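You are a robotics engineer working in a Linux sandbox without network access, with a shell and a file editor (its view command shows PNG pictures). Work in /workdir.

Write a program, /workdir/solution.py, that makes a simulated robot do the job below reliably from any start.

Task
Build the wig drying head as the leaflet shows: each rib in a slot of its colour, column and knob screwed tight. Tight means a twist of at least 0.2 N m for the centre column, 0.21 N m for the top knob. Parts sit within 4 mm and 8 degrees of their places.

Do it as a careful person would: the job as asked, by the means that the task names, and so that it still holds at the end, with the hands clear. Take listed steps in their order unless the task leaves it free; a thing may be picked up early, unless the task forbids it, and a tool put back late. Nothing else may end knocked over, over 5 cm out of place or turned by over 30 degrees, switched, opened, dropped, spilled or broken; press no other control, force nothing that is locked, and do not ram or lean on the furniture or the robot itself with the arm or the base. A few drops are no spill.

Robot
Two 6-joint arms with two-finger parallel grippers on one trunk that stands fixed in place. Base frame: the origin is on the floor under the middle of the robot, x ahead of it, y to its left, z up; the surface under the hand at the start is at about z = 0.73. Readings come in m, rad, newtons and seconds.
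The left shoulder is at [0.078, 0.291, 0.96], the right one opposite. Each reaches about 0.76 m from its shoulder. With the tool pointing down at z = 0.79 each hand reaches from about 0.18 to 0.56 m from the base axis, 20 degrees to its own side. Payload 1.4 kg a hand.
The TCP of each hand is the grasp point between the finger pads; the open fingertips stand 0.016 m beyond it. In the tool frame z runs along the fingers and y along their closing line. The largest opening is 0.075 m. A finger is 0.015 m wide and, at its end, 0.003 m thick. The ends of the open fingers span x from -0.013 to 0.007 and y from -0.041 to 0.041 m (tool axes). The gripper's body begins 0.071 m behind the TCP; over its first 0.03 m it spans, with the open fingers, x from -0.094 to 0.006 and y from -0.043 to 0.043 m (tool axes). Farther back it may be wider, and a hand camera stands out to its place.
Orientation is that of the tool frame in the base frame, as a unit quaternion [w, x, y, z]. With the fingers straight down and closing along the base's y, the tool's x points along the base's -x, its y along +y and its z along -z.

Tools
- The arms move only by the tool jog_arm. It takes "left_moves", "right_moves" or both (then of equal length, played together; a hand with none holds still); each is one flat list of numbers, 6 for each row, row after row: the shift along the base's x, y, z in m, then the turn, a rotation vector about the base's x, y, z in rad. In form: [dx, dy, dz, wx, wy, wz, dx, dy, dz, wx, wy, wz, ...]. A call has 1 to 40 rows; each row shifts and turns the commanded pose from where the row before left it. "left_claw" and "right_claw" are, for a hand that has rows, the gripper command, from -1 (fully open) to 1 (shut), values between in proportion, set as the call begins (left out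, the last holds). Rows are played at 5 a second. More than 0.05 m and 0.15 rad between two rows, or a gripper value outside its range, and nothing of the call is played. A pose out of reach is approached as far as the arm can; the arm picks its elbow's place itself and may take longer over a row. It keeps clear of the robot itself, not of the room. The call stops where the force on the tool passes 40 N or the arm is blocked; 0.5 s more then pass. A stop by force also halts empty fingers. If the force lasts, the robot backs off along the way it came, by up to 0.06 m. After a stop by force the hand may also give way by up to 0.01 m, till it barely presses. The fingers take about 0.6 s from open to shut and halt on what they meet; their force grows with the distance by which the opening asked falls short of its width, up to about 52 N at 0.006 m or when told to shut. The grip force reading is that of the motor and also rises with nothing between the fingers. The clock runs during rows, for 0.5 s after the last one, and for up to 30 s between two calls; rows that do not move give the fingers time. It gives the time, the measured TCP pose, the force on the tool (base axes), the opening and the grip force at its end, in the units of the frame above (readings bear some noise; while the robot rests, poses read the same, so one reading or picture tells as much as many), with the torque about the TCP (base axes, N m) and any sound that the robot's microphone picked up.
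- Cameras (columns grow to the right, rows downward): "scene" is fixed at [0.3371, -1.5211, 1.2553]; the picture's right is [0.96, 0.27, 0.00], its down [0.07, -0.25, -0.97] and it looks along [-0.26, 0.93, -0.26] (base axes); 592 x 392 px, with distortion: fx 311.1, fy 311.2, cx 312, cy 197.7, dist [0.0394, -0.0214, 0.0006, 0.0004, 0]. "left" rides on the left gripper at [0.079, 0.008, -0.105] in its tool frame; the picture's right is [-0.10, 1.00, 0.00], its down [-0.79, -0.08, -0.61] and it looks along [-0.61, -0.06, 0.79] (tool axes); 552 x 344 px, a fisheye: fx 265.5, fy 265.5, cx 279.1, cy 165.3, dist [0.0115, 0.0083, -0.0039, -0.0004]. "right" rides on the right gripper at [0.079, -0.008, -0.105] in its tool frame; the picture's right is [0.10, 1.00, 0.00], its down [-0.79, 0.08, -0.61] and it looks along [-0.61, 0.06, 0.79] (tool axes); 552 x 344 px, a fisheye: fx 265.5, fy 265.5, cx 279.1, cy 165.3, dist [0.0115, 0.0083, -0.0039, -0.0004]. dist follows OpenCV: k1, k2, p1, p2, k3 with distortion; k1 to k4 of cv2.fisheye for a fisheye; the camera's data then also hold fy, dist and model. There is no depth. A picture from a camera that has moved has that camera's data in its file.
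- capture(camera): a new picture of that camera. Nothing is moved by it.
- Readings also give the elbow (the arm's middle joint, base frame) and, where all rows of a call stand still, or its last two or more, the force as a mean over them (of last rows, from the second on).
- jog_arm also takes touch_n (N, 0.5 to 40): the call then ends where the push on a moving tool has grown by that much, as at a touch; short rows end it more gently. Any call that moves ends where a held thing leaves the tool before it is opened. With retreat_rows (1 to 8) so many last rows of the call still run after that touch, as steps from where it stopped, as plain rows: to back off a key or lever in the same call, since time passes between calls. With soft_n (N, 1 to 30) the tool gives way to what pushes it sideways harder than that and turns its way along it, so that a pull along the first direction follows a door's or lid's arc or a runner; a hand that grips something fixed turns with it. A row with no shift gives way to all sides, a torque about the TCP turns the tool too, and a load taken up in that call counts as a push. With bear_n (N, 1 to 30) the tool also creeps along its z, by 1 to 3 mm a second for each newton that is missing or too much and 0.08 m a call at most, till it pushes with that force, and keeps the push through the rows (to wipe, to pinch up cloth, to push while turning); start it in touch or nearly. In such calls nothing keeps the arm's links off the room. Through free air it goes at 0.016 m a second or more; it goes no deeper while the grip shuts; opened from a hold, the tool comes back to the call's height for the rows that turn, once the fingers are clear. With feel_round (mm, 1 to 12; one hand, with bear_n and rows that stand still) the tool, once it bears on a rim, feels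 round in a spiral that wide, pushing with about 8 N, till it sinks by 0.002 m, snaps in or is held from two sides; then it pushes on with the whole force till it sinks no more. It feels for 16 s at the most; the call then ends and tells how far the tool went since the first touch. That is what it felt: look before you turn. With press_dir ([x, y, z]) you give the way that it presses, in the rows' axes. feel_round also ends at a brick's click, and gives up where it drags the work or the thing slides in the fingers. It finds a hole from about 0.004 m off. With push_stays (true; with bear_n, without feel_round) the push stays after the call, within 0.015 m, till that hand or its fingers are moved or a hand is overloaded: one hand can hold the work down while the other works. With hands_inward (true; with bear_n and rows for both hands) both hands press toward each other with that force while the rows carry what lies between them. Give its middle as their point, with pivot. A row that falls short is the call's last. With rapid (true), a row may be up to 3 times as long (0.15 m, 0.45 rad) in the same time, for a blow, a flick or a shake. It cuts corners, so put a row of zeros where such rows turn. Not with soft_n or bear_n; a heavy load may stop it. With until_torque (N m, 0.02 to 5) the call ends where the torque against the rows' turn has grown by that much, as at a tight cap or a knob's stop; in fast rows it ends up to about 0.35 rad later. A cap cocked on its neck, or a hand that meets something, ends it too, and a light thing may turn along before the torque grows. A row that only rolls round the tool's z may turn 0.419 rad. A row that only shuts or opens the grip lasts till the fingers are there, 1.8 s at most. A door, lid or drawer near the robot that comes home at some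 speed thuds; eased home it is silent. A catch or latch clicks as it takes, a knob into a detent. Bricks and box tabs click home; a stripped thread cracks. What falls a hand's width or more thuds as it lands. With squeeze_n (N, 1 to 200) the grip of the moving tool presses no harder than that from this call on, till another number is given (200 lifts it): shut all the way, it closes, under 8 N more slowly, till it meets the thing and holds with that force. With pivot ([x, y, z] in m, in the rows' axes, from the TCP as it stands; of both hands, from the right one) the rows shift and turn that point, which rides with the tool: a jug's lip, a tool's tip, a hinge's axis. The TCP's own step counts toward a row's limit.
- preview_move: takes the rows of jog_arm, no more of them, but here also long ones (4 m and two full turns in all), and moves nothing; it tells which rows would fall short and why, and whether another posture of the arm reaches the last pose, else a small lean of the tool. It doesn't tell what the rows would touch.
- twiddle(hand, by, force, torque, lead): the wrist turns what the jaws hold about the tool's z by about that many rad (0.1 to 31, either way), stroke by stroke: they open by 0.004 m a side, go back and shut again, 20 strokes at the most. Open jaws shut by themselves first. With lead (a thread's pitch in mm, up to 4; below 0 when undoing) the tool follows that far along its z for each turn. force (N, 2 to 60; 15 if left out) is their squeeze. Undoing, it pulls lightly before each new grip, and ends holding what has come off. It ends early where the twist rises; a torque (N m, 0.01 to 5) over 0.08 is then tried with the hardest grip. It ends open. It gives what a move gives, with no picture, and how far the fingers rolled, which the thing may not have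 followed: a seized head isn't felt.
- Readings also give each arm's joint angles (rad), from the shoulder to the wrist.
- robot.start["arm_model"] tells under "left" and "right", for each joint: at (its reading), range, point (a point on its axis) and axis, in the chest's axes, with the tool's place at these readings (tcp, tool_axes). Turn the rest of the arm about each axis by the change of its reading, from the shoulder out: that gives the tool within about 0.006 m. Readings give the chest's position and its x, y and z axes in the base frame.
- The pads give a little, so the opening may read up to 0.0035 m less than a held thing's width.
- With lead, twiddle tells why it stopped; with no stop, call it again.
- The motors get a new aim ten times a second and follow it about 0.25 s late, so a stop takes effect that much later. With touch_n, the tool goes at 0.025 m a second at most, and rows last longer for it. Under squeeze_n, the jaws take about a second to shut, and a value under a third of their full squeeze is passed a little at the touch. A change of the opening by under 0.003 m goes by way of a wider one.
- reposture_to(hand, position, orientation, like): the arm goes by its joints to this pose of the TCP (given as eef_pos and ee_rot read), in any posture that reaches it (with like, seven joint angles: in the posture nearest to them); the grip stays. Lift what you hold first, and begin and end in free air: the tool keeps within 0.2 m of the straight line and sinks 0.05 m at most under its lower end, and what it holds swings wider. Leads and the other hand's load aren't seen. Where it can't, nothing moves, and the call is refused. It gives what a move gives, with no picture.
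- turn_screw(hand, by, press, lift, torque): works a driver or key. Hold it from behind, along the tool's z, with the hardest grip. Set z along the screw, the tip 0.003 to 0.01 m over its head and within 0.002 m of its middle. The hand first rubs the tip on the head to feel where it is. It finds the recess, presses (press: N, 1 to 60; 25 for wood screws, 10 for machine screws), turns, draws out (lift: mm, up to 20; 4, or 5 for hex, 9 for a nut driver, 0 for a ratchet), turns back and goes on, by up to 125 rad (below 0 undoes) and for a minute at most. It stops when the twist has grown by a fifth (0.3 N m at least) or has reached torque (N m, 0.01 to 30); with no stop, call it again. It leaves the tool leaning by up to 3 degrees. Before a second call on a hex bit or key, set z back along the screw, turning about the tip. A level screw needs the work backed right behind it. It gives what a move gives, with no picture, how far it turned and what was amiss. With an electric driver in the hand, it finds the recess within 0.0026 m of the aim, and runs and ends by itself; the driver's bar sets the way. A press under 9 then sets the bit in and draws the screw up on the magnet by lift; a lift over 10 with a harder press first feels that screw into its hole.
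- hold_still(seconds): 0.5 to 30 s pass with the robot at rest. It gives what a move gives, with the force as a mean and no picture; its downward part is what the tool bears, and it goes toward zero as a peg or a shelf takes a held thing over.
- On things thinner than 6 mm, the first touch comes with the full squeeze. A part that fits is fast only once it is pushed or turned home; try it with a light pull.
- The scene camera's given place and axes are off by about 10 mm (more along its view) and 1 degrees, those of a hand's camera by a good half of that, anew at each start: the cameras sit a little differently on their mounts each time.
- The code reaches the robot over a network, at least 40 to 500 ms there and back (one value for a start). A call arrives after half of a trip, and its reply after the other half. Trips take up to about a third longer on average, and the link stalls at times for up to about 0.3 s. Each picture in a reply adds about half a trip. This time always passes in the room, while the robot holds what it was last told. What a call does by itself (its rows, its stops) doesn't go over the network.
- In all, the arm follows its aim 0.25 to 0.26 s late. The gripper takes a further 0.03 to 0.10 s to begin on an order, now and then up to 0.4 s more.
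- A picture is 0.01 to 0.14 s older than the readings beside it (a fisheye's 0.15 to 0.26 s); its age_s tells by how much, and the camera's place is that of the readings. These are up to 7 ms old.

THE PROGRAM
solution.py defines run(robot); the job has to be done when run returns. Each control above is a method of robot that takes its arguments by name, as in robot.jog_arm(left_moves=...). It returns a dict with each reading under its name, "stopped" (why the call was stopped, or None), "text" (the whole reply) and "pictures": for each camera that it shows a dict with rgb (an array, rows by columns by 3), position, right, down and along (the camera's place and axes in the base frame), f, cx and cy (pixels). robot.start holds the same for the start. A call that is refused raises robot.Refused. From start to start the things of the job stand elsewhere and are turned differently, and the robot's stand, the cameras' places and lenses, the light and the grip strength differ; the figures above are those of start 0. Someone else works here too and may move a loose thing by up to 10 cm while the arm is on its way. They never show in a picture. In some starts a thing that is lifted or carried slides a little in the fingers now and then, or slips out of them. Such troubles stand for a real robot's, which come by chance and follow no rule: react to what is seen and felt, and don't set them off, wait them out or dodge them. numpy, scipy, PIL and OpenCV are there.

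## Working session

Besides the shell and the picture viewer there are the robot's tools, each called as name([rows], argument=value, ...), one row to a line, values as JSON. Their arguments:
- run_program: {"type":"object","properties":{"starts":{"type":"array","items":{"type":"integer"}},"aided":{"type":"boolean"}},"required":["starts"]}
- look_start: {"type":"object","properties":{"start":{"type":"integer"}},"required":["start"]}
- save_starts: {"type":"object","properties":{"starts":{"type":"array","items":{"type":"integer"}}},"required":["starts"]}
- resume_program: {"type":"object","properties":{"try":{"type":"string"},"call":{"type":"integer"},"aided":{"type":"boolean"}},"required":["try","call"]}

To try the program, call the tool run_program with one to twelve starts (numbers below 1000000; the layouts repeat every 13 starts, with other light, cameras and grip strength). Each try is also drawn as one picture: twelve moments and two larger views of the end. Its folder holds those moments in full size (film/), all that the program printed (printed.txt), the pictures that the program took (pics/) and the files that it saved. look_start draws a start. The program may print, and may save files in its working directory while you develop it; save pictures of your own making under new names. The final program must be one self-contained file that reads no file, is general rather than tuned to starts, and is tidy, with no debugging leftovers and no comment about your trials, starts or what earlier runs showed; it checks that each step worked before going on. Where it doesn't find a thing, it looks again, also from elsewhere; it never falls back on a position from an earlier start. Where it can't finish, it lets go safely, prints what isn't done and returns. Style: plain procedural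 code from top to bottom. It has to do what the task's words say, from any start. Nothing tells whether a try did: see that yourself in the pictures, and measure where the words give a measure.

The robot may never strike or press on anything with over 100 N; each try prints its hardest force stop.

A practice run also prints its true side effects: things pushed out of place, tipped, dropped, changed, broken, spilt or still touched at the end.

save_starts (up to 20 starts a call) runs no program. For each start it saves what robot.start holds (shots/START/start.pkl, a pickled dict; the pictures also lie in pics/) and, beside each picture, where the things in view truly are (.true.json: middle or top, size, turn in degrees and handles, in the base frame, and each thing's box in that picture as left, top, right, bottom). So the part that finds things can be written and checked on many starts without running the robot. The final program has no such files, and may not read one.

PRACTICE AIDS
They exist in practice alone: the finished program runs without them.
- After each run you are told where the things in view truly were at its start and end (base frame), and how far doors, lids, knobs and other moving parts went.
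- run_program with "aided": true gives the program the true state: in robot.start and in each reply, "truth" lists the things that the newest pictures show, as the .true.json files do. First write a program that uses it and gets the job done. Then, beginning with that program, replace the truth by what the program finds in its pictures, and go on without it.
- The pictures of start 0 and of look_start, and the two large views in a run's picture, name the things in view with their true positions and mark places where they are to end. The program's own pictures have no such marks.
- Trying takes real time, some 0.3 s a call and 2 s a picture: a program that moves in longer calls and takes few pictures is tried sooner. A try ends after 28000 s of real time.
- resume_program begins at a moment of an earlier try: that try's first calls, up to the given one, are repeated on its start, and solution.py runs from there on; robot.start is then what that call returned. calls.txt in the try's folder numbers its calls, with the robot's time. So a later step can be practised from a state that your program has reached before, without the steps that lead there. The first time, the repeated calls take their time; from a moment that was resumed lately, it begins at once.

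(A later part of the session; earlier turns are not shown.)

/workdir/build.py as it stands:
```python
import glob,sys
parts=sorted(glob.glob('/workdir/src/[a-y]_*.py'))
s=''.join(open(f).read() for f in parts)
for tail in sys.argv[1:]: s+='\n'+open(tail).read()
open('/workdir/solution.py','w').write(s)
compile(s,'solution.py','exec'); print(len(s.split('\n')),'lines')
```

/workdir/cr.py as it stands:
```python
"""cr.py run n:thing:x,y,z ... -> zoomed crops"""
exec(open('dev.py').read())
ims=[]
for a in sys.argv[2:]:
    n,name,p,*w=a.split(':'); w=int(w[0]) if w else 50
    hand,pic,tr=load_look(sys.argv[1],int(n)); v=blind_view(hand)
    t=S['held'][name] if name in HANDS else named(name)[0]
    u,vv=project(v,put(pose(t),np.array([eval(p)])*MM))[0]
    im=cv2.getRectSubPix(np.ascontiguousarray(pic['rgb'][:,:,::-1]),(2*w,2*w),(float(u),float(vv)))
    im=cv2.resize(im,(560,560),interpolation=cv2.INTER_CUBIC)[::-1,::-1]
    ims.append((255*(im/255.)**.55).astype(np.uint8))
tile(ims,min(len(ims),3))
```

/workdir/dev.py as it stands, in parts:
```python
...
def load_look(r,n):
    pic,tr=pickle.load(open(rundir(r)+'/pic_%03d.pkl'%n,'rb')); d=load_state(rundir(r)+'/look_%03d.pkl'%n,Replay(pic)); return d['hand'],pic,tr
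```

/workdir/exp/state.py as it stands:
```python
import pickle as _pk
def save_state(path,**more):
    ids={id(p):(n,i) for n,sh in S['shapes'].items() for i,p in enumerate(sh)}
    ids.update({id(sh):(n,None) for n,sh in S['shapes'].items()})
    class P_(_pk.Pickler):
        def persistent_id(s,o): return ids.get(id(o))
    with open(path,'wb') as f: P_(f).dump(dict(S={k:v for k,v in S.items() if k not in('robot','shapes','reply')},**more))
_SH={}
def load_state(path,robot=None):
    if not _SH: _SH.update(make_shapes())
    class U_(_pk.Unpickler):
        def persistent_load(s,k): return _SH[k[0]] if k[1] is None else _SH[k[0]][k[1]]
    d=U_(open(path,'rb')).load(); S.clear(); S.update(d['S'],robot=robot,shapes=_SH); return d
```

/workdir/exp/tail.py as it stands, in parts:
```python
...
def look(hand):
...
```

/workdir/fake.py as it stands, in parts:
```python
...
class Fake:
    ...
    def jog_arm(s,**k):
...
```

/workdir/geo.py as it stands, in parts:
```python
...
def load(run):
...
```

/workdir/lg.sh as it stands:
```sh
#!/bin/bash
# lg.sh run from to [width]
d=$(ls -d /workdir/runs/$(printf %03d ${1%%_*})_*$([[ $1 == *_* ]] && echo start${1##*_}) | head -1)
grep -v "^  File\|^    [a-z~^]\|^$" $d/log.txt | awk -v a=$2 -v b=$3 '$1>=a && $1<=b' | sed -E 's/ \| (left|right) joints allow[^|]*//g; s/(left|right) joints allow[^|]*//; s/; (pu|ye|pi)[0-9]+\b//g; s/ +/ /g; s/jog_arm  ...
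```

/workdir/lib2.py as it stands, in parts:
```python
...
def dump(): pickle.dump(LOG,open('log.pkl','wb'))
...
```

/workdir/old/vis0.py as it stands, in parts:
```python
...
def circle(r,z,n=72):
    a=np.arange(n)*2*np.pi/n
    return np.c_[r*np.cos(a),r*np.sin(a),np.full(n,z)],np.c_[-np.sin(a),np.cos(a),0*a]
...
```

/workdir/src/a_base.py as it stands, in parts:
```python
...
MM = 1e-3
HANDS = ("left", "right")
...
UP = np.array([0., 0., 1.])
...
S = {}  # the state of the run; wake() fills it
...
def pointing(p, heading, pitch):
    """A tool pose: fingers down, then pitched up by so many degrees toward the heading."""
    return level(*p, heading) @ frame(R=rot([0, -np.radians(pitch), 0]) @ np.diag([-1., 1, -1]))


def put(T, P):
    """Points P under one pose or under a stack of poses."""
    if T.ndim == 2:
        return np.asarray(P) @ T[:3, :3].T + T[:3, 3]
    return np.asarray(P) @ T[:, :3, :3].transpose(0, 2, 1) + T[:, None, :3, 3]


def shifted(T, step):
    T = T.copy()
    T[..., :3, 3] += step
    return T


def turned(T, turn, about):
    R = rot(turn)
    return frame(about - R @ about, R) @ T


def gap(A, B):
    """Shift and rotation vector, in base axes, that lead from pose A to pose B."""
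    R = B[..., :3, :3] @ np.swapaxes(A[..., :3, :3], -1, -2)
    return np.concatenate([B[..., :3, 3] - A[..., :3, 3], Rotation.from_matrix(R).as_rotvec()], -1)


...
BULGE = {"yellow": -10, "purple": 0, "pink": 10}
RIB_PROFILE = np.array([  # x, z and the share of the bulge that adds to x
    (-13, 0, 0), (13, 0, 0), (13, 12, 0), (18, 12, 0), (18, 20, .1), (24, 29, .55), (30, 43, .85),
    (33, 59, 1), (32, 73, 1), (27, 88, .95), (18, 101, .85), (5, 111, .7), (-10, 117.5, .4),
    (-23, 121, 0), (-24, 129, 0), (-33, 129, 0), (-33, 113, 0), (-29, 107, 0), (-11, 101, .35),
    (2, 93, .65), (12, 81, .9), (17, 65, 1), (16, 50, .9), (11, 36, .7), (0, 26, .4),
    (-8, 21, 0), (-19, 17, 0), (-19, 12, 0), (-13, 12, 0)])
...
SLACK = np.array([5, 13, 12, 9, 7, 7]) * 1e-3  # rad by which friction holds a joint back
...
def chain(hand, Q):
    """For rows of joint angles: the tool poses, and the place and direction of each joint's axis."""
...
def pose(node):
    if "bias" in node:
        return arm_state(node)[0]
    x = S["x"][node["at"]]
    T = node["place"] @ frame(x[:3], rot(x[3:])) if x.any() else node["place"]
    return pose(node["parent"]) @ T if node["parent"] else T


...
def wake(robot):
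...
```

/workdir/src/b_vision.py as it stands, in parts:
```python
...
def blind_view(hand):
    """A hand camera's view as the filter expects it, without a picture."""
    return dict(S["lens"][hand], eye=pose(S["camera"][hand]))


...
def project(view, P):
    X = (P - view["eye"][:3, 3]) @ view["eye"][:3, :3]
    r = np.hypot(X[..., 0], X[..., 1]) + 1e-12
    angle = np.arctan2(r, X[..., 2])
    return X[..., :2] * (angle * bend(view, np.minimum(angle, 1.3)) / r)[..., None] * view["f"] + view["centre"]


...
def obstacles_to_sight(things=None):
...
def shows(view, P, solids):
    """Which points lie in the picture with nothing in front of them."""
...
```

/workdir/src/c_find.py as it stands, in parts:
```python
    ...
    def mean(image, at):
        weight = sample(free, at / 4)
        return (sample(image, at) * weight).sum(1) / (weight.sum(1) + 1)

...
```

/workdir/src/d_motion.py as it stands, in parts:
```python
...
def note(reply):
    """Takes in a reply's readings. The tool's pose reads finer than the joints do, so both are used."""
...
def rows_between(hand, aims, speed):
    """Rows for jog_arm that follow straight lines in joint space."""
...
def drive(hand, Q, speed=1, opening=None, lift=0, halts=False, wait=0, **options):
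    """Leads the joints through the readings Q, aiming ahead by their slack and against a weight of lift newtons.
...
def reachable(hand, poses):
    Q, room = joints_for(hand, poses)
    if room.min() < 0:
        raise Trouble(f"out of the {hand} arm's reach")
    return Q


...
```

View /workdir/v/a.png

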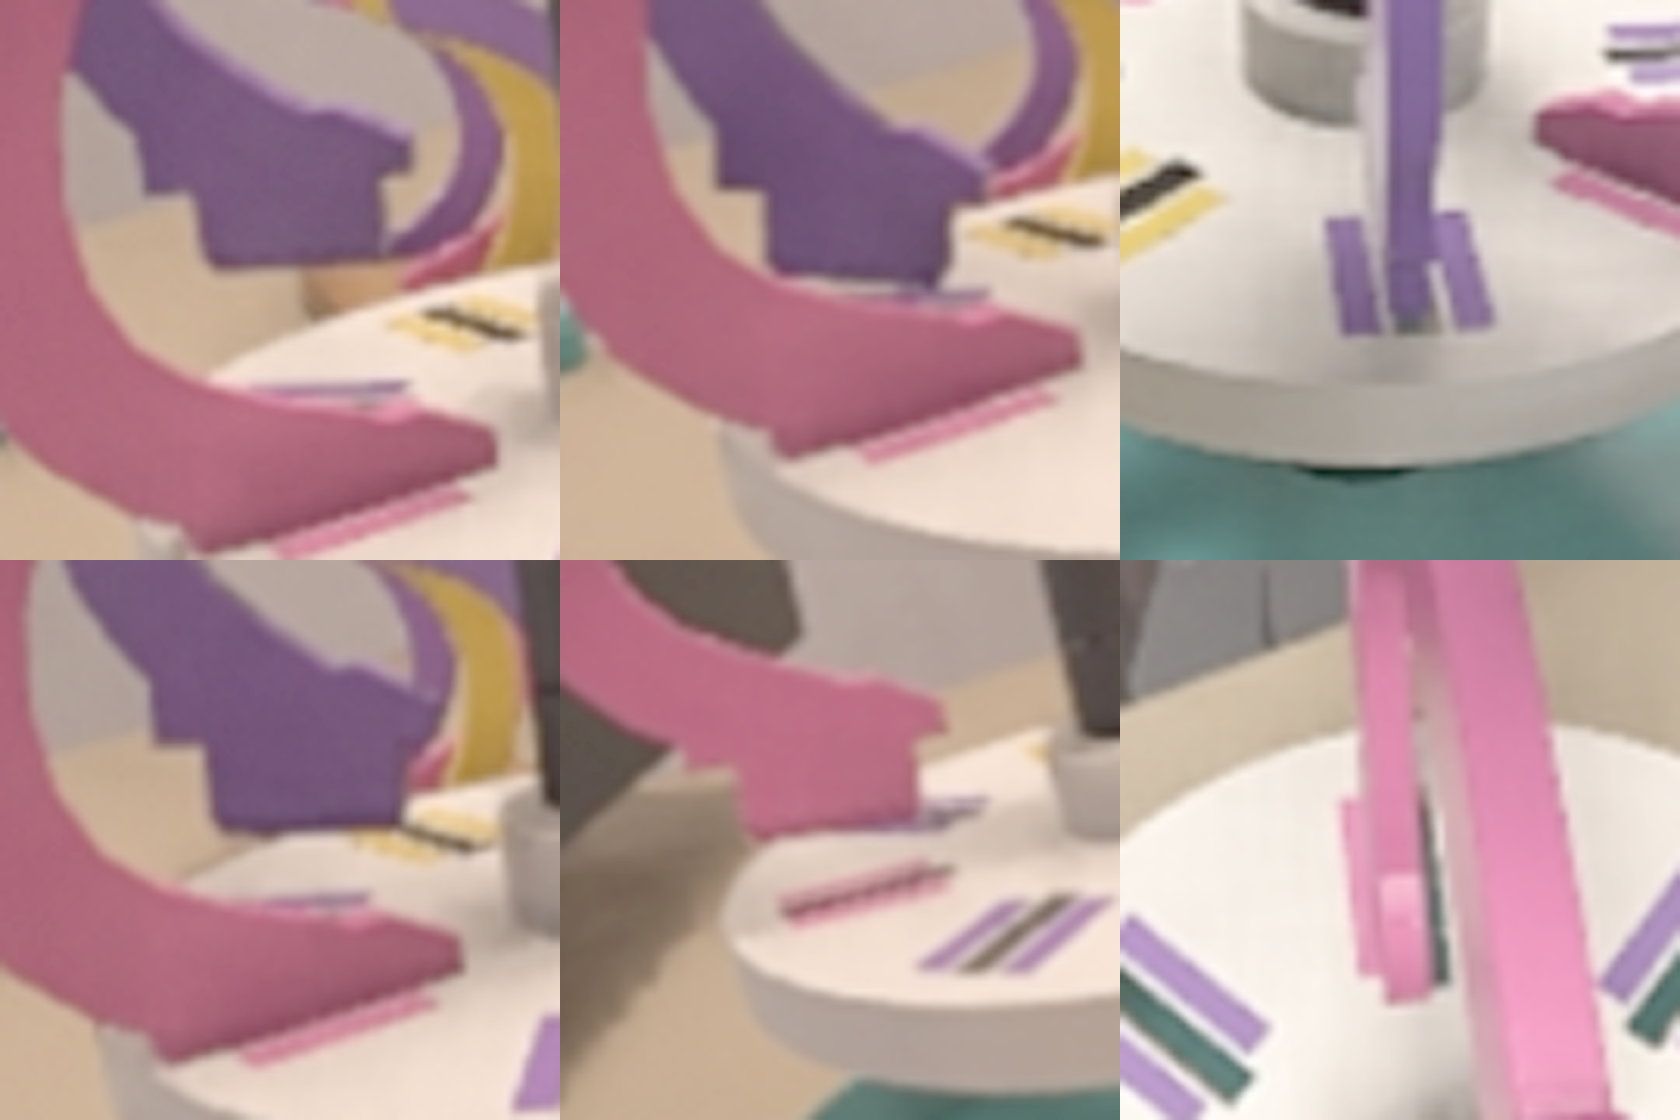

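```bash
cd /workdir; cat > lg2.sh <<'EOF'
#!/bin/bash
# very compact log: lg2.sh run from to [width]
./lg.sh $1 $2 $3 400 | sed -E 's/; (hold|knob|crow|dish|slee|colu|foot) [0-9]+( e\[[^]]*\])?//g; s/fing [0-9]+; //; s/\.[0-9]* /  /g; s/\.[0-9]*\]/]/g; s/ +/ /g; s/\[ /[/g' | grep -v "> \(pick\|close_in\|watch\|install\|let_go\)" | cut -c1-${4:-100}
EOF
chmod +x lg2.sh; ./lg.sh 28_9 387 676 400 | grep -A1 "standing\|thread_in" | grep "standing\|thread_in" | cut -c1-80; ./lg.sh 28_9 487 507 400 | sed -E 's/; (hold|knob|crow|dish|slee|colu|foot) [0-9]+( e\[[^]]*\])?//g; s/fing [0-9]+; //' | cut -c1-140;  python3 cr.py 28_9 392:left:0,0,0:45 393:left:0,0,0:45 384:left:0,0,0:45 385:left:0,0,0:45 584:left:0,0,0:45 585:left:0,0,0:45
```

```text
 399 839 standing [ 0.9 -0.5 9.1] lean 0.8
 413 860 standing [-4.3 0.1 11.6] lean 1.4
 439 900 standing [-7.2 1.9 11.3] lean 1.8
 465 940 standing [ 2.9 -0.4 0.4] lean 0.9
 470 945 standing [-0.1 0.1 -0.5] lean 0.6
 493 993 > thread_in left purple hub
 502 1010 standing [-0.6 -1.4 4.3] lean 0.4
 507 1014 standing [ 0.2 0. -0.1] lean 0.4
 520 1047 > thread_in left purple hub
 530 1067 standing [ 0.1 1.2 11. ] lean 1.2
 542 1087 standing [ 2.2 -0.5 1.3] lean 0.2
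 547 1091 standing [ 0.3 -0.7 -0.4] lean 0.5
 560 1120 > thread_in left pink hub
 567 1136 standing [ 0.5 -1. 3.1] lean 0.5
 572 1140 standing [ 0.3 0.1 -0.8] lean 1.0
 585 1173 > thread_in left purple hub
 607 1216 standing [ 1.3 -0.7 9.7] lean 0.7
 631 1255 standing [-3.7 -5.2 9.9] lean 1.5
 643 1274 standing [1.5 0. 3.8] lean 0.1
 648 1279 standing [ 0.3 -0.1 -0.4] lean 1.1
 663 1321 > thread_in left yellow hub
 670 1339 standing [ 1. -0.3 11.6] lean 0.5
 487 977 r 1 [ 327.5 28.7 1067.9] F [ 0.8 1.1 -1.2] op 20.5 
 488 978 r 3 [ 298.8 6. 1068.4] F [ 2.3 2.5 -1.2] op 20.5 
 488 978 > mount left purple
 488 978 > rest right
 489 984 r 21 [ 302.2 -317.5 1037.4] F [-3. 1.1 -3. ] op 20.5 
 490 986 l 10 [349.5 115.6 903.7] F [-5. 0.9 -0.5] op 4.5 
 490 986 > watch right purple hub
 491 993 r 10 [241.8 48.2 983.2] F [ 0. -2.3 -0.6] op 75.1 
 492 993 look r hub 85 e[ 2 -2 1]; purp 83 e[ 4 -2 -1]; yell 84 e[ 1 -2 1]; purp 83 e[ 2 -0 0]; pink 71 e[ 1 -2 -4]
 493 993 look l hub 91 e[ 2 -3 1]; purp 81 e[ 2 -3 0]; yell 82 e[ 3 -1 0]; purp 49 e[ 5 -3 0]
 493 993 > thread_in left purple hub
 493 993 > line_up left purple
 494 998 l 8 [345.3 123.2 888.3] F [-3.1 0.4 1.1] op 4.5 
 495 1000 l 6 [346.3 120.9 890.7] F [-0.8 1.4 1.9] op 4.5 
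 496 1000 look r hub 82 e[ 2 -3 1]; purp 70 e[ 2 -4 0]; yell 67 e[ 3 -1 0]; purp 90 e[ 2 -1 0]; pink 69 e[ 1 -2 -5]
 497 1000 look l hub 91 e[ 2 -3 1]; purp 75 e[ 2 -3 -0]; yell 72 e[ 3 -1 0]; purp 55 e[ 2 -1 -0]
 498 1004 l 6 [346.1 119. 890.6] F [1.2 0.8 1.6] op 4.5 
 499 1004 look r hub 77 e[ 2 -3 1]; purp 74 e[ 3 -4 0]; yell 70 e[ 3 -1 0]; purp 90 e[ 2 -1 -0]; pink 72 e[ 2 -2 -5]
 500 1004 look l hub 90 e[ 2 -3 1]; purp 69 e[ 2 -3 -0]; yell 78 e[ 3 -1 0]; purp 77 e[ 3 -2 -0]
 501 1007 l 3 [346.2 118.7 882.2] F [0.7 0. 2.4] op 4.5 
 502 1010 l 12 [349.4 111.6 879.9] F [-0.2 0.9 0.4] op 4.5 
 502 1010 standing [-0.6 -1.4 4.3] lean 0.4
 503 1011 l 2 [348.3 111.7 874.3] F [2.1 0.3 3.4] op 4.5 
 504 1012 l 1 [348.3 111.8 875. ] F [-1. 0.6 -0.2] op 4.5 
 504 1012 > let_go left
 505 1013 l 1 [348.5 112.1 875. ] F [-1.3 -0.1 -0.1] op 16.1 
 506 1014 l 3 [354.7 121.6 909.6] F [-1.1 -0.7 -2.2] op 16.1 
 507 1014 look r hub 77 e[ 2 -3 1]; purp 77 e[ 2 -4 1]; yell 62 e[ 3 -1 0]; purp 66 e[ 3 -2 -0]; pink 72 e[ 2 -2 -5]
 507 1014 standing [ 0.2 0. -0.1] lean 0.4
 507 1014 done 10 rib clock 1014 cpu 230
 507 1014 > install purple
 507 1014 > pick left purple
 507 1014 > close_in left purpleTraceback (most recent call last):
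  File "/workdir/cr.py", line 6, in <module>
    hand,pic,tr=load_look(sys.argv[1],int(n)); v=blind_view(hand)
                ~~~~~~~~~^^^^^^^^^^^^^^^^^^^^
  File "<string>", line 63, in load_look
FileNotFoundError: [Errno 2] No such file or directory: '/workdir/runs/028_start9/pic_392.pkl'
```

```bash
cd /workdir; cat > exp/dither.py <<'EOF'
import time, pickle
def run(robot):
    t0=time.time(); wake(robot); rng=np.random.default_rng(int(abs(robot.start['left_eef_pos'][0])*1e6))
    k=rng.integers(2)
    P={'left':[pointing([.3,.2,.95],20,20),pointing([.33,.2,.95],-20,50)][k],'right':[pointing([.33,-.2,.96],40,30),pointing([.4,-.2,.95],0,5)][k]}
    for h in HANDS: drive(h,reachable(h,P[h]))
    V={'plain':None,'settle':None,'fast':([2.2,2,1.8,1.6,1.4,1.2,1,.8],1),'slow':([2,1.6,1.3,1,.7],2),'big':([3.5,3,2.5,2,1.6,1.3,1,.7],1),'short':([2.2,1.7,1.2,.7],1)}
    out=[]
    for trial in range(7):
        for v,spec in V.items():
            kw={}; goal={}; n=0; R={}
            for h in HANDS:
                a=S['arm'][h]; G=shifted(P[h],rng.uniform(-.004,.004,3)); A=shifted(turned(G,rng.normal(0,.03,3),G[:3,3]),rng.uniform(-.006,.006,3)+UP*.012)
                qa,q,on=reachable(h,[A,G,shifted(G,-UP*.005)]); goal[h]=q
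                away=qa+np.sign(qa-a['q'])*SLACK
                rows=[rows_between(h,[a['aim'],away],.5),np.zeros((2,6))]
                if v=='settle':
                    back=np.where(on<q,-1,1)*.007+(on-q)*.7; b=q-back+np.sign(q-back-qa)*SLACK; aim=q+np.sign(back)*SLACK
                    rows+=[rows_between(h,[away,b],.25),np.zeros((1,6)),rows_between(h,[b,aim],.25)]
                elif v=='plain':
                    aim=q+np.sign(q-qa)*SLACK; rows+=[rows_between(h,[away,aim],.25)]
                else:
                    s=np.sign(q-qa)*SLACK; aims=[q+s*amp*(-1)**i for i,amp in enumerate(spec[0])]+[q]; aim=q
                    rows+=[rows_between(h,[away,aims[0]],.25)]
                    T=chain(h,np.array(aims))[0]; st=gap(T[:-1],T[1:])
                    for r in st: rows+=[r[None]]+[np.zeros((spec[1]-1,6))]
                a['aim']=aim; R[h]=np.vstack(rows)
            n=max(map(len,R.values()))
            note(robot.jog_arm(**{h+'_moves':np.vstack([np.zeros((n-len(R[h]),6)),R[h]]).ravel().tolist() for h in HANDS}))
            for h in HANDS:
                a=S['arm'][h]; out.append((v,h,a['q']-goal[h],gap(chain(h,goal[h][None])[0][0],chain(h,a['q'][None])[0][0])))
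    pickle.dump((k,t0,time.time(),S['reply']['clock'],out),open('out.pkl','wb'))
EOF
python3 build.py exp/dither.py
```

```text
1870 lines
```

run_program(starts=[0,1,2,3,4,5], aided=true)

```text
start 0: the program crashed; ended at 93 s after 31 calls; force stops 0; side effects: none; picture: runs/029_start0/film.png
truly, at the start (base frame, m): iron foot middle [0.476, 0.07, 0.786], turned -19.0 degrees; drip dish middle [0.254, 0.158, 0.739], turned -55.0 degrees; neck sleeve middle [0.234, 0.305, 0.75], turned -81.0 degrees; slotted hub middle [0.471, -0.155, 0.743], turned -39.0 degrees; narrow rib middle [0.359, 0.293, 0.8], turned 20.0 degrees; medium rib middle [0.332, 0.379, 0.8], turned 20.0 degrees; wide rib middle [0.352, 0.339, 0.8], turned 20.0 degrees; medium rib middle [0.379, 0.252, 0.8], turned 20.0 degrees; narrow rib middle [0.721, -0.094, 0.8], turned 43.0 degrees; medium rib middle [0.693, -0.058, 0.8], turned 43.0 degrees; wide rib middle [0.789, -0.153, 0.8], turned 43.0 degrees; medium rib middle [0.755, -0.124, 0.8], turned 43.0 degrees; crown ring middle [0.66, -0.273, 0.736], turned -22.0 degrees; centre column middle [0.519, -0.297, 0.791], turned -68.0 degrees; top knob middle [0.177, 0.419, 0.739], turned -21.0 degrees; rib holder middle [0.358, 0.317, 0.739], turned -70.0 degrees
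truly, at the end (base frame, m): iron foot middle [0.476, 0.07, 0.786], turned -19.0 degrees; drip dish middle [0.254, 0.158, 0.739], turned -55.0 degrees; neck sleeve middle [0.234, 0.305, 0.75], turned -81.0 degrees; slotted hub middle [0.471, -0.155, 0.743], turned -39.0 degrees; narrow rib middle [0.359, 0.293, 0.8], turned 20.0 degrees; medium rib middle [0.332, 0.379, 0.8], turned 20.0 degrees; wide rib middle [0.352, 0.339, 0.8], turned 20.0 degrees; medium rib middle [0.379, 0.252, 0.8], turned 20.0 degrees; narrow rib middle [0.721, -0.094, 0.8], turned 43.0 degrees; medium rib middle [0.693, -0.058, 0.8], turned 43.0 degrees; wide rib middle [0.789, -0.153, 0.8], turned 43.0 degrees; medium rib middle [0.755, -0.124, 0.8], turned 43.0 degrees; crown ring middle [0.66, -0.273, 0.736], turned -22.0 degrees; centre column middle [0.519, -0.297, 0.791], turned -68.0 degrees; top knob middle [0.177, 0.419, 0.739], turned -21.0 degrees; rib holder middle [0.358, 0.317, 0.739], turned -70.0 degrees
Traceback (most recent call last):
  File "solution.py", line 1866, in run
    note(robot.jog_arm(**{h+'_moves':np.vstack([np.zeros((n-len(R[h]),6)),R[h]]).ravel().tolist() for h in HANDS}))
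         ~~~~~~~~~~~~~^^^^^^^^^^^^^^^^^^^^^^^^^^^^^^^^^^^^^^^^^^^^^^^^^^^^^^^^^^^^^^^^^^^^^^^^^^^^^^^^^^^^^^^^^^^^
Refused: row 10 steps farther than a row can; nothing moved

start 1: the program crashed; ended at 80 s after 25 calls; force stops 0; side effects: none; picture: runs/029_start1/film.png
truly, at the start (base frame, m): iron foot middle [0.47, 0.065, 0.786], turned -55.0 degrees; drip dish middle [0.254, 0.158, 0.739], turned -55.0 degrees; neck sleeve middle [0.222, 0.279, 0.75], turned -91.0 degrees; slotted hub middle [0.474, -0.155, 0.743], turned -52.0 degrees; narrow rib middle [0.405, 0.355, 0.8], turned 15.0 degrees; medium rib middle [0.387, 0.443, 0.8], turned 15.0 degrees; wide rib middle [0.404, 0.401, 0.8], turned 15.0 degrees; medium rib middle [0.422, 0.313, 0.8], turned 15.0 degrees; narrow rib middle [0.674, -0.104, 0.8], turned 36.0 degrees; medium rib middle [0.651, -0.064, 0.8], turned 36.0 degrees; wide rib middle [0.735, -0.17, 0.8], turned 36.0 degrees; medium rib middle [0.705, -0.137, 0.8], turned 36.0 degrees; crown ring middle [0.675, -0.329, 0.736], turned -25.0 degrees; centre column middle [0.533, -0.342, 0.791], turned -38.0 degrees; top knob middle [0.219, 0.353, 0.739], turned -38.0 degrees; rib holder middle [0.407, 0.379, 0.739], turned -75.0 degrees
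truly, at the end (base frame, m): iron foot middle [0.47, 0.065, 0.786], turned -55.0 degrees; drip dish middle [0.254, 0.158, 0.739], turned -55.0 degrees; neck sleeve middle [0.222, 0.279, 0.75], turned -91.0 degrees; slotted hub middle [0.474, -0.155, 0.743], turned -52.0 degrees; narrow rib middle [0.405, 0.355, 0.8], turned 15.0 degrees; medium rib middle [0.387, 0.443, 0.8], turned 15.0 degrees; wide rib middle [0.404, 0.401, 0.8], turned 15.0 degrees; medium rib middle [0.422, 0.313, 0.8], turned 15.0 degrees; narrow rib middle [0.674, -0.104, 0.8], turned 36.0 degrees; medium rib middle [0.651, -0.064, 0.8], turned 36.0 degrees; wide rib middle [0.735, -0.17, 0.8], turned 36.0 degrees; medium rib middle [0.705, -0.137, 0.8], turned 36.0 degrees; crown ring middle [0.675, -0.329, 0.736], turned -25.0 degrees; centre column middle [0.533, -0.342, 0.791], turned -38.0 degrees; top knob middle [0.219, 0.353, 0.739], turned -38.0 degrees; rib holder middle [0.407, 0.379, 0.739], turned -75.0 degrees
Traceback (most recent call last):
  File "solution.py", line 1866, in run
    note(robot.jog_arm(**{h+'_moves':np.vstack([np.zeros((n-len(R[h]),6)),R[h]]).ravel().tolist() for h in HANDS}))
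         ~~~~~~~~~~~~~^^^^^^^^^^^^^^^^^^^^^^^^^^^^^^^^^^^^^^^^^^^^^^^^^^^^^^^^^^^^^^^^^^^^^^^^^^^^^^^^^^^^^^^^^^^^
Refused: row 9 steps farther than a row can; nothing moved

start 2: the program crashed; ended at 54 s after 19 calls; force stops 0; side effects: none; picture: runs/029_start2/film.png
truly, at the start (base frame, m): iron foot middle [0.483, 0.034, 0.786], turned -93.0 degrees; drip dish middle [0.254, 0.158, 0.739], turned -55.0 degrees; neck sleeve middle [0.2, 0.288, 0.75], turned -57.0 degrees; slotted hub middle [0.473, -0.158, 0.743], turned -56.0 degrees; narrow rib middle [0.365, 0.289, 0.8], turned 27.0 degrees; medium rib middle [0.329, 0.372, 0.8], turned 27.0 degrees; wide rib middle [0.353, 0.334, 0.8], turned 27.0 degrees; medium rib middle [0.389, 0.251, 0.8], turned 27.0 degrees; narrow rib middle [0.653, -0.11, 0.8], turned 42.0 degrees; medium rib middle [0.626, -0.073, 0.8], turned 42.0 degrees; wide rib middle [0.721, -0.17, 0.8], turned 42.0 degrees; medium rib middle [0.687, -0.14, 0.8], turned 42.0 degrees; crown ring middle [0.714, -0.309, 0.736], turned -24.0 degrees; centre column middle [0.542, -0.311, 0.791], turned -22.0 degrees; top knob middle [0.273, 0.465, 0.739], turned -85.0 degrees; rib holder middle [0.362, 0.313, 0.739], turned -63.0 degrees
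truly, at the end (base frame, m): iron foot middle [0.483, 0.034, 0.786], turned -93.0 degrees; drip dish middle [0.254, 0.158, 0.739], turned -55.0 degrees; neck sleeve middle [0.2, 0.288, 0.75], turned -57.0 degrees; slotted hub middle [0.473, -0.158, 0.743], turned -56.0 degrees; narrow rib middle [0.365, 0.289, 0.8], turned 27.0 degrees; medium rib middle [0.329, 0.372, 0.8], turned 27.0 degrees; wide rib middle [0.353, 0.334, 0.8], turned 27.0 degrees; medium rib middle [0.389, 0.251, 0.8], turned 27.0 degrees; narrow rib middle [0.653, -0.11, 0.8], turned 42.0 degrees; medium rib middle [0.626, -0.073, 0.8], turned 42.0 degrees; wide rib middle [0.721, -0.17, 0.8], turned 42.0 degrees; medium rib middle [0.687, -0.14, 0.8], turned 42.0 degrees; crown ring middle [0.714, -0.309, 0.736], turned -24.0 degrees; centre column middle [0.542, -0.311, 0.791], turned -22.0 degrees; top knob middle [0.273, 0.465, 0.739], turned -85.0 degrees; rib holder middle [0.362, 0.313, 0.739], turned -63.0 degrees
Traceback (most recent call last):
  File "solution.py", line 1866, in run
    note(robot.jog_arm(**{h+'_moves':np.vstack([np.zeros((n-len(R[h]),6)),R[h]]).ravel().tolist() for h in HANDS}))
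         ~~~~~~~~~~~~~^^^^^^^^^^^^^^^^^^^^^^^^^^^^^^^^^^^^^^^^^^^^^^^^^^^^^^^^^^^^^^^^^^^^^^^^^^^^^^^^^^^^^^^^^^^^
Refused: row 9 steps farther than a row can; nothing moved

start 3: the program crashed; ended at 135 s after 41 calls; force stops 0; side effects: none; picture: runs/029_start3/film.png
truly, at the start (base frame, m): iron foot middle [0.47, 0.065, 0.786], turned -55.0 degrees; drip dish middle [0.254, 0.158, 0.739], turned -55.0 degrees; neck sleeve middle [0.279, 0.298, 0.75], turned -91.0 degrees; slotted hub middle [0.497, -0.158, 0.743], turned -67.0 degrees; narrow rib middle [0.395, 0.331, 0.8], turned 5.0 degrees; medium rib middle [0.391, 0.421, 0.8], turned 5.0 degrees; wide rib middle [0.4, 0.376, 0.8], turned 5.0 degrees; medium rib middle [0.404, 0.286, 0.8], turned 5.0 degrees; narrow rib middle [0.693, -0.122, 0.8], turned 47.0 degrees; medium rib middle [0.664, -0.088, 0.8], turned 47.0 degrees; wide rib middle [0.766, -0.175, 0.8], turned 47.0 degrees; medium rib middle [0.73, -0.149, 0.8], turned 47.0 degrees; crown ring middle [0.603, -0.322, 0.736], turned -51.0 degrees; centre column middle [0.507, -0.323, 0.791], turned -79.0 degrees; top knob middle [0.256, 0.357, 0.739], turned -33.0 degrees; rib holder middle [0.4, 0.354, 0.739], turned -85.0 degrees
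truly, at the end (base frame, m): iron foot middle [0.47, 0.065, 0.786], turned -55.0 degrees; drip dish middle [0.254, 0.158, 0.739], turned -55.0 degrees; neck sleeve middle [0.279, 0.298, 0.75], turned -91.0 degrees; slotted hub middle [0.497, -0.158, 0.743], turned -67.0 degrees; narrow rib middle [0.395, 0.331, 0.8], turned 5.0 degrees; medium rib middle [0.391, 0.421, 0.8], turned 5.0 degrees; wide rib middle [0.4, 0.376, 0.8], turned 5.0 degrees; medium rib middle [0.404, 0.286, 0.8], turned 5.0 degrees; narrow rib middle [0.693, -0.122, 0.8], turned 47.0 degrees; medium rib middle [0.664, -0.088, 0.8], turned 47.0 degrees; wide rib middle [0.766, -0.175, 0.8], turned 47.0 degrees; medium rib middle [0.73, -0.149, 0.8], turned 47.0 degrees; crown ring middle [0.603, -0.322, 0.736], turned -51.0 degrees; centre column middle [0.507, -0.323, 0.791], turned -79.0 degrees; top knob middle [0.256, 0.357, 0.739], turned -33.0 degrees; rib holder middle [0.4, 0.354, 0.739], turned -85.0 degrees
Traceback (most recent call last):
  File "solution.py", line 1866, in run
    note(robot.jog_arm(**{h+'_moves':np.vstack([np.zeros((n-len(R[h]),6)),R[h]]).ravel().tolist() for h in HANDS}))
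         ~~~~~~~~~~~~~^^^^^^^^^^^^^^^^^^^^^^^^^^^^^^^^^^^^^^^^^^^^^^^^^^^^^^^^^^^^^^^^^^^^^^^^^^^^^^^^^^^^^^^^^^^^
Refused: row 10 steps farther than a row can; nothing moved

start 4: the program ran to its end; ended at 152 s after 44 calls; force stops 0; side effects: none; picture: runs/029_start4/film.png
truly, at the start (base frame, m): iron foot middle [0.47, 0.065, 0.786], turned -55.0 degrees; drip dish middle [0.254, 0.158, 0.739], turned -55.0 degrees; neck sleeve middle [0.254, 0.333, 0.75], turned -79.0 degrees; slotted hub middle [0.494, -0.153, 0.743], turned -80.0 degrees; narrow rib middle [0.368, 0.333, 0.8], turned 14.0 degrees; medium rib middle [0.351, 0.422, 0.8], turned 14.0 degrees; wide rib middle [0.367, 0.379, 0.8], turned 14.0 degrees; medium rib middle [0.384, 0.291, 0.8], turned 14.0 degrees; narrow rib middle [0.701, -0.089, 0.8], turned 17.0 degrees; medium rib middle [0.692, -0.045, 0.8], turned 17.0 degrees; wide rib middle [0.737, -0.172, 0.8], turned 17.0 degrees; medium rib middle [0.719, -0.131, 0.8], turned 17.0 degrees; crown ring middle [0.636, -0.301, 0.736], turned -73.0 degrees; centre column middle [0.506, -0.274, 0.791], turned -20.0 degrees; top knob middle [0.223, 0.397, 0.739], turned -20.0 degrees; rib holder middle [0.37, 0.357, 0.739], turned -76.0 degrees
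truly, at the end (base frame, m): iron foot middle [0.47, 0.065, 0.786], turned -55.0 degrees; drip dish middle [0.254, 0.158, 0.739], turned -55.0 degrees; neck sleeve middle [0.254, 0.333, 0.75], turned -79.0 degrees; slotted hub middle [0.494, -0.153, 0.743], turned -80.0 degrees; narrow rib middle [0.368, 0.333, 0.8], turned 14.0 degrees; medium rib middle [0.351, 0.422, 0.8], turned 14.0 degrees; wide rib middle [0.367, 0.379, 0.8], turned 14.0 degrees; medium rib middle [0.384, 0.291, 0.8], turned 14.0 degrees; narrow rib middle [0.701, -0.089, 0.8], turned 17.0 degrees; medium rib middle [0.692, -0.045, 0.8], turned 17.0 degrees; wide rib middle [0.737, -0.172, 0.8], turned 17.0 degrees; medium rib middle [0.719, -0.131, 0.8], turned 17.0 degrees; crown ring middle [0.636, -0.301, 0.736], turned -73.0 degrees; centre column middle [0.506, -0.274, 0.791], turned -20.0 degrees; top knob middle [0.223, 0.397, 0.739], turned -20.0 degrees; rib holder middle [0.37, 0.357, 0.739], turned -76.0 degrees

start 5: the program ran to its end; ended at 134 s after 44 calls; force stops 0; side effects: none; picture: runs/029_start5/film.png
truly, at the start (base frame, m): iron foot middle [0.474, 0.033, 0.786], turned -73.0 degrees; drip dish middle [0.254, 0.158, 0.739], turned -55.0 degrees; neck sleeve middle [0.247, 0.286, 0.75], turned -45.0 degrees; slotted hub middle [0.481, -0.171, 0.743], turned -55.0 degrees; narrow rib middle [0.373, 0.326, 0.8], turned 9.0 degrees; medium rib middle [0.364, 0.416, 0.8], turned 9.0 degrees; wide rib middle [0.376, 0.372, 0.8], turned 9.0 degrees; medium rib middle [0.385, 0.282, 0.8], turned 9.0 degrees; narrow rib middle [0.687, -0.088, 0.8], turned 16.0 degrees; medium rib middle [0.679, -0.044, 0.8], turned 16.0 degrees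; wide rib middle [0.721, -0.172, 0.8], turned 16.0 degrees; medium rib middle [0.704, -0.13, 0.8], turned 16.0 degrees; crown ring middle [0.648, -0.334, 0.736], turned -70.0 degrees; centre column middle [0.506, -0.3, 0.791], turned -46.0 degrees; top knob middle [0.223, 0.408, 0.739], turned -30.0 degrees; rib holder middle [0.377, 0.349, 0.739], turned -81.0 degrees
truly, at the end (base frame, m): iron foot middle [0.474, 0.033, 0.786], turned -73.0 degrees; drip dish middle [0.254, 0.158, 0.739], turned -55.0 degrees; neck sleeve middle [0.247, 0.286, 0.75], turned -45.0 degrees; slotted hub middle [0.481, -0.171, 0.743], turned -55.0 degrees; narrow rib middle [0.373, 0.326, 0.8], turned 9.0 degrees; medium rib middle [0.364, 0.416, 0.8], turned 9.0 degrees; wide rib middle [0.376, 0.372, 0.8], turned 9.0 degrees; medium rib middle [0.385, 0.282, 0.8], turned 9.0 degrees; narrow rib middle [0.687, -0.088, 0.8], turned 16.0 degrees; medium rib middle [0.679, -0.044, 0.8], turned 16.0 degrees; wide rib middle [0.721, -0.172, 0.8], turned 16.0 degrees; medium rib middle [0.704, -0.13, 0.8], turned 16.0 degrees; crown ring middle [0.648, -0.334, 0.736], turned -70.0 degrees; centre column middle [0.506, -0.3, 0.791], turned -46.0 degrees; top knob middle [0.223, 0.408, 0.739], turned -30.0 degrees; rib holder middle [0.377, 0.349, 0.739], turned -81.0 degrees
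```

```bash
cd /workdir; cat > /tmp/a.py <<'EOF'
import glob,pickle,numpy as np,time
np.set_printoptions(precision=2,suppress=True,linewidth=200)
res={}
for f in sorted(glob.glob('runs/029_*/out.pkl')):
    k,t0,t1,clock,out=pickle.load(open(f,'rb')); print(f,k,time.strftime('%H:%M:%S',time.gmtime(t0)),round(t1-t0),round(clock))
    for v in dict.fromkeys(o[0] for o in out):
        for h in ('left','right'):
            dq=np.array([o[2] for o in out if o[:2]==(v,h)]); d=np.array([o[3] for o in out if o[:2]==(v,h)])
            res.setdefault(v,[]).append((dq.std(0,ddof=1),d.std(0,ddof=1),d.mean(0),dq.mean(0)))
for v,r in res.items():
    r=np.array(r)*1e3; print('%-7s'%v,'sd q',np.sqrt((r[:,0]**2).mean(0)),'sd xyz',np.sqrt((r[:,1,:3]**2).mean(0)),'mean',r[:,2,:3].mean(0),r[:,2,:3].std(0),'mean q',r[:,3].mean(0),r[:,3].std(0))
EOF
python3 /tmp/a.py
```

```text
runs/029_start4/out.pkl 0 22:10:40 160 152
runs/029_start5/out.pkl 0 22:10:36 138 134
plain   sd q [2.02 4.52 4.29 3.79 2.65 3.29] sd xyz [0.82 0.49 1.19] mean [-0.24 -0.   -0.64] [0.19 0.13 0.48] mean q [-0.37  2.12  0.18  0.82 -0.46  0.64] [0.4  1.26 1.09 1.09 0.5  0.81]
settle  sd q [2.45 2.04 3.04 3.35 2.65 4.14] sd xyz [0.63 0.55 0.66] mean [ 0.01  0.21 -1.44] [0.13 0.28 0.11] mean q [-1.17  4.94  0.74 -0.6  -0.65 -0.93] [0.84 1.43 1.16 0.6  1.21 1.  ]
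fast    sd q [2.25 2.5  3.64 2.81 1.49 2.47] sd xyz [0.79 0.51 1.07] mean [-0.18  0.21 -0.04] [0.22 0.31 0.3 ] mean q [-0.77  0.94 -1.12  2.14 -0.46 -0.69] [1.95 0.99 1.25 0.94 1.45 1.46]
slow    sd q [2.37 3.35 4.34 3.34 2.48 2.69] sd xyz [0.94 0.65 0.74] mean [ 0.03  0.51 -0.08] [0.27 0.33 0.13] mean q [-1.32  1.59 -1.32  1.48 -1.08 -0.33] [2.29 1.01 1.01 1.06 0.87 1.63]
big     sd q [1.84 2.7  3.9  2.58 1.32 2.9 ] sd xyz [0.79 0.64 0.83] mean [-0.55  0.32 -0.16] [0.26 0.35 0.4 ] mean q [-0.64  0.35 -0.22  2.59 -0.88 -0.19] [1.77 1.56 1.11 0.99 1.89 1.59]
short   sd q [2.71 2.63 4.21 2.93 2.32 2.13] sd xyz [0.74 0.63 1.21] mean [-0.67  0.48 -0.09] [0.37 0.31 0.45] mean q [-0.26  0.18 -0.39  3.3  -0.5  -0.41] [1.91 1.38 1.65 0.86 1.28 1.42]
```

```bash
cd /workdir; python3 build.py; sed -n 1,30p dev.py; sed -n 52,64p dev.py; cat > r1.py <<'EOF'
exec(open('dev.py').read())
import glob
out=[]
for f in sorted(glob.glob('runs/028_start9/pic_*.pkl')):
    n=int(f[-7:-4]); 
    if n<226: continue
    hand,pic,tr=load_look('28_9',n); v=blind_view(hand); sol=obstacles_to_sight()
    for i,t in enumerate(S['things']):
        if t['name'] in BULGE:
            T=pose(t); e=put(inv(T),v['eye'][:3,3])-[0,0,.065]; d=norm(e)
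            if d>.3 or abs(e[1])/d<.6: continue
            P=t['shape'][0]['edges']; P=P[P[:,1]*e[1]>1e-5][:,:3]+[0,np.sign(e[1])*.001,0]
            s=shows(v,put(T,P),sol).mean()
            out.append((round(s*abs(e[1])/d/d,2),n,i,t['name'],t['parent'].get('name'),round(s,2),round(d,2)))
for c in BULGE: print(sorted([o for o in out if o[3]==c],reverse=True)[:9])
import pickle; pickle.dump(out,open('/tmp/ribviews.pkl','wb'))
print([(u['name'],u['size']) for u in tr if 'rib' in u['name']])
EOF
python3 r1.py
```

```text
1837 lines
"""offline helpers: exec the sources into this namespace"""
import glob, pickle, json, time, sys, os
os.environ.setdefault('OMP_NUM_THREADS','1'); os.environ.setdefault('OPENBLAS_NUM_THREADS','1')
for _f in sorted(glob.glob('/workdir/src/[a-y]_*.py')):
    exec(compile(open(_f).read(), _f, 'exec'))
np.set_printoptions(precision=2, suppress=True, linewidth=170)
NAMES={'iron foot':'foot','drip dish':'dish','neck sleeve':'sleeve','slotted hub':'hub','centre column':'column','crown ring':'crown','top knob':'knob','narrow rib':'yellow','medium rib':'purple','wide rib':'pink','rib holder':'holder'}
def truth_pose(t):
    n=NAMES[t['name']]; T=level(*t['centre'][:2],t['foot_top_z'][0],t['yaw']+(90 if n=='holder' else 0))
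    if n in BULGE: T=T@level(-BULGE[n]/2*MM)
    return n,T
def truth_of(start):
    best=[]
    for f in glob.glob(f'/workdir/shots/{start}/pics/*.true.json'):
        for t in json.load(open(f))['things']:
            if not any(b['name']==t['name'] and b['centre']==t['centre'] for b in best): best.append(t)
    return [truth_pose(t) for t in best]
class Stub:
    class Refused(Exception): pass
    def __init__(s,start): s.start=start
def draw(rgb,view,edges=None,scale=2,text='',flip=True):
    im=cv2.resize(np.ascontiguousarray(rgb[:,:,::-1]),None,fx=scale,fy=scale,interpolation=cv2.INTER_CUBIC)
    im=(255*(im/255.)**.75).astype(np.uint8)
    if edges is None:
        solids=obstacles_to_sight()
        edges=[outline(view,t,t['shape'],solids) for t in S['things']]+[outline(view,S['tool'][view['hand']],gripper_shape(S['arm'][view['hand']]['opening'])[0],solids[:1])]
    labels=[]
    for e in edges:
        if not len(e['P']): continue
        uv=project(view,put(pose(e['node']),e['P']))
            S['arm'][h].update(q=q,opening=reply[h+'_opening'])
def add_truth(items,shift=3,turn=2):
    for n,T in items:
        t=new_node(S['table'],inv(pose(S['table']))@T,[shift,shift,0],[0,0,turn],name=n,shape=S['shapes'][n]); S['things'].append(t)
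exec(open('/workdir/exp/state.py').read())
class Replay:
    def __init__(s,pic): s.pic=pic
    def capture(s,camera): return {'pictures':{camera:s.pic}}
def rundir(r): return glob.glob('/workdir/runs/%03d_*'%int(str(r).split('_')[0])+(str(r).split('_')[1] if '_' in str(r) else ''))[0]
def looks_of(r): return sorted(int(f[-7:-4]) if f[-8]=='_' else int(f[-8:-4]) for f in glob.glob(rundir(r)+'/pic_*.pkl'))
def load_look(r,n):
    pic,tr=pickle.load(open(rundir(r)+'/pic_%03d.pkl'%n,'rb')); d=load_state(rundir(r)+'/look_%03d.pkl'%n,Replay(pic)); return d['hand'],pic,tr
[(np.float64(3.05), 667, 5, 'yellow', 'fingers', np.float64(0.72), np.float64(0.23)), (np.float64(2.97), 662, 5, 'yellow', 'fingers', np.float64(0.68), np.float64(0.23)), (np.float64(2.84), 676, 5, 'yellow', 'fingers', np.float64(0.67), np.float64(0.23)), (np.float64(2.57), 379, 14, 'yellow', 'fingers', np.float64(0.67), np.float64(0.22)), (np.float64(2.5), 395, 14, 'yellow', 'fingers', np.float64(0.65), np.float64(0.22)), (np.float64(2.43), 389, 14, 'yellow', 'fingers', np.float64(0.63), np.float64(0.22)), (np.float64(2.32), 405, 14, 'yellow', 'fingers', np.float64(0.61), np.float64(0.23)), (np.float64(2.3), 374, 14, 'yellow', 'fingers', np.float64(0.62), np.float64(0.22)), (np.float64(2.23), 410, 14, 'yellow', 'fingers', np.float64(0.58), np.float64(0.22))]
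[(np.float64(3.29), 637, 4, 'purple', 'fingers', np.float64(0.94), np.float64(0.27)), (np.float64(3.18), 628, 4, 'purple', 'fingers', np.float64(0.93), np.float64(0.25)), (np.float64(3.18), 584, 4, 'purple', 'fingers', np.float64(0.89), np.float64(0.26)), (np.float64(3.17), 613, 4, 'purple', 'fingers', np.float64(0.92), np.float64(0.25)), (np.float64(3.15), 623, 4, 'purple', 'fingers', np.float64(0.94), np.float64(0.26)), (np.float64(3.15), 618, 4, 'purple', 'fingers', np.float64(0.94), np.float64(0.26)), (np.float64(3.14), 599, 4, 'purple', 'fingers', np.float64(0.94), np.float64(0.26)), (np.float64(3.13), 604, 4, 'purple', 'fingers', np.float64(0.94), np.float64(0.26)), (np.float64(3.13), 594, 4, 'purple', 'fingers', np.float64(0.93), np.float64(0.26))]
[(np.float64(4.5), 559, 6, 'pink', 'fingers', np.float64(0.91), np.float64(0.2)), (np.float64(4.44), 572, 6, 'pink', 'hub', np.float64(0.87), np.float64(0.19)), (np.float64(4.32), 563, 6, 'pink', 'fingers', np.float64(0.9), np.float64(0.2)), (np.float64(4.11), 301, 16, 'pink', 'hub', np.float64(0.83), np.float64(0.18)), (np.float64(4.09), 333, 16, 'pink', 'hub', np.float64(0.82), np.float64(0.18)), (np.float64(4.09), 312, 16, 'pink', 'hub', np.float64(0.82), np.float64(0.18)), (np.float64(4.09), 296, 16, 'pink', 'hub', np.float64(0.83), np.float64(0.18)), (np.float64(4.08), 343, 16, 'pink', 'hub', np.float64(0.82), np.float64(0.18)), (np.float64(4.08), 338, 16, 'pink', 'hub', np.float64(0.82), np.float64(0.18))]
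[('narrow rib', [0.056, 0.005, 0.129]), ('medium rib', [0.066, 0.005, 0.129]), ('wide rib', [0.076, 0.005, 0.129]), ('medium rib', [0.066, 0.005, 0.129]), ('narrow rib', [0.056, 0.005, 0.129]), ('medium rib', [0.066, 0.005, 0.129]), ('wide rib', [0.076, 0.005, 0.129]), ('medium rib', [0.066, 0.005, 0.129]), ('rib holder', [0.18, 0.09, 0.018])]
```

```bash
cd /workdir; cat > r2.py <<'EOF'
exec(open('dev.py').read())
ims=[]
for a in sys.argv[2:]:
    n,i=map(int,a.split(':'))
    hand,pic,tr=load_look(sys.argv[1],n); t=S['things'][i]; t['shape']=S['shapes'][t['name']]; v=look(hand); T=pose(t)
    e=put(inv(T),v['eye'][:3,3]); sc=6.5
    X,Z=np.meshgrid(np.arange(-40,48,1/sc),np.arange(134,-5,-1/sc))
    uv=project(v,put(T,np.stack([X,0*X+2.5*np.sign(e[1]),Z],-1).reshape(-1,3)*MM)).reshape(*X.shape,2).astype(np.float32)
    im=cv2.remap(np.ascontiguousarray(pic['rgb'][:,:,::-1]),uv,None,cv2.INTER_CUBIC); im=(255*(im/255.)**.7).astype(np.uint8)
    o=RIB_PROFILE[:,:2]+np.outer(RIB_PROFILE[:,2],[BULGE[t['name']],0]); p=(np.c_[o[:,0]+40,134-o[:,1]]*sc).astype(np.int32)
    cv2.polylines(im,[p],True,(0,255,0),1)
    for q in p: cv2.circle(im,tuple(map(int,q)),2,(0,0,255),-1)
    cv2.putText(im,'%d e %s'%(n,(e*1e3).round()),(5,15),0,.5,(0,0,0)); ims.append(im)
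cv2.imwrite('v/a.png',np.hstack(ims))
EOF
python3 r2.py 28_9 662:5 584:4 559:6
```

```text
(no output)
```

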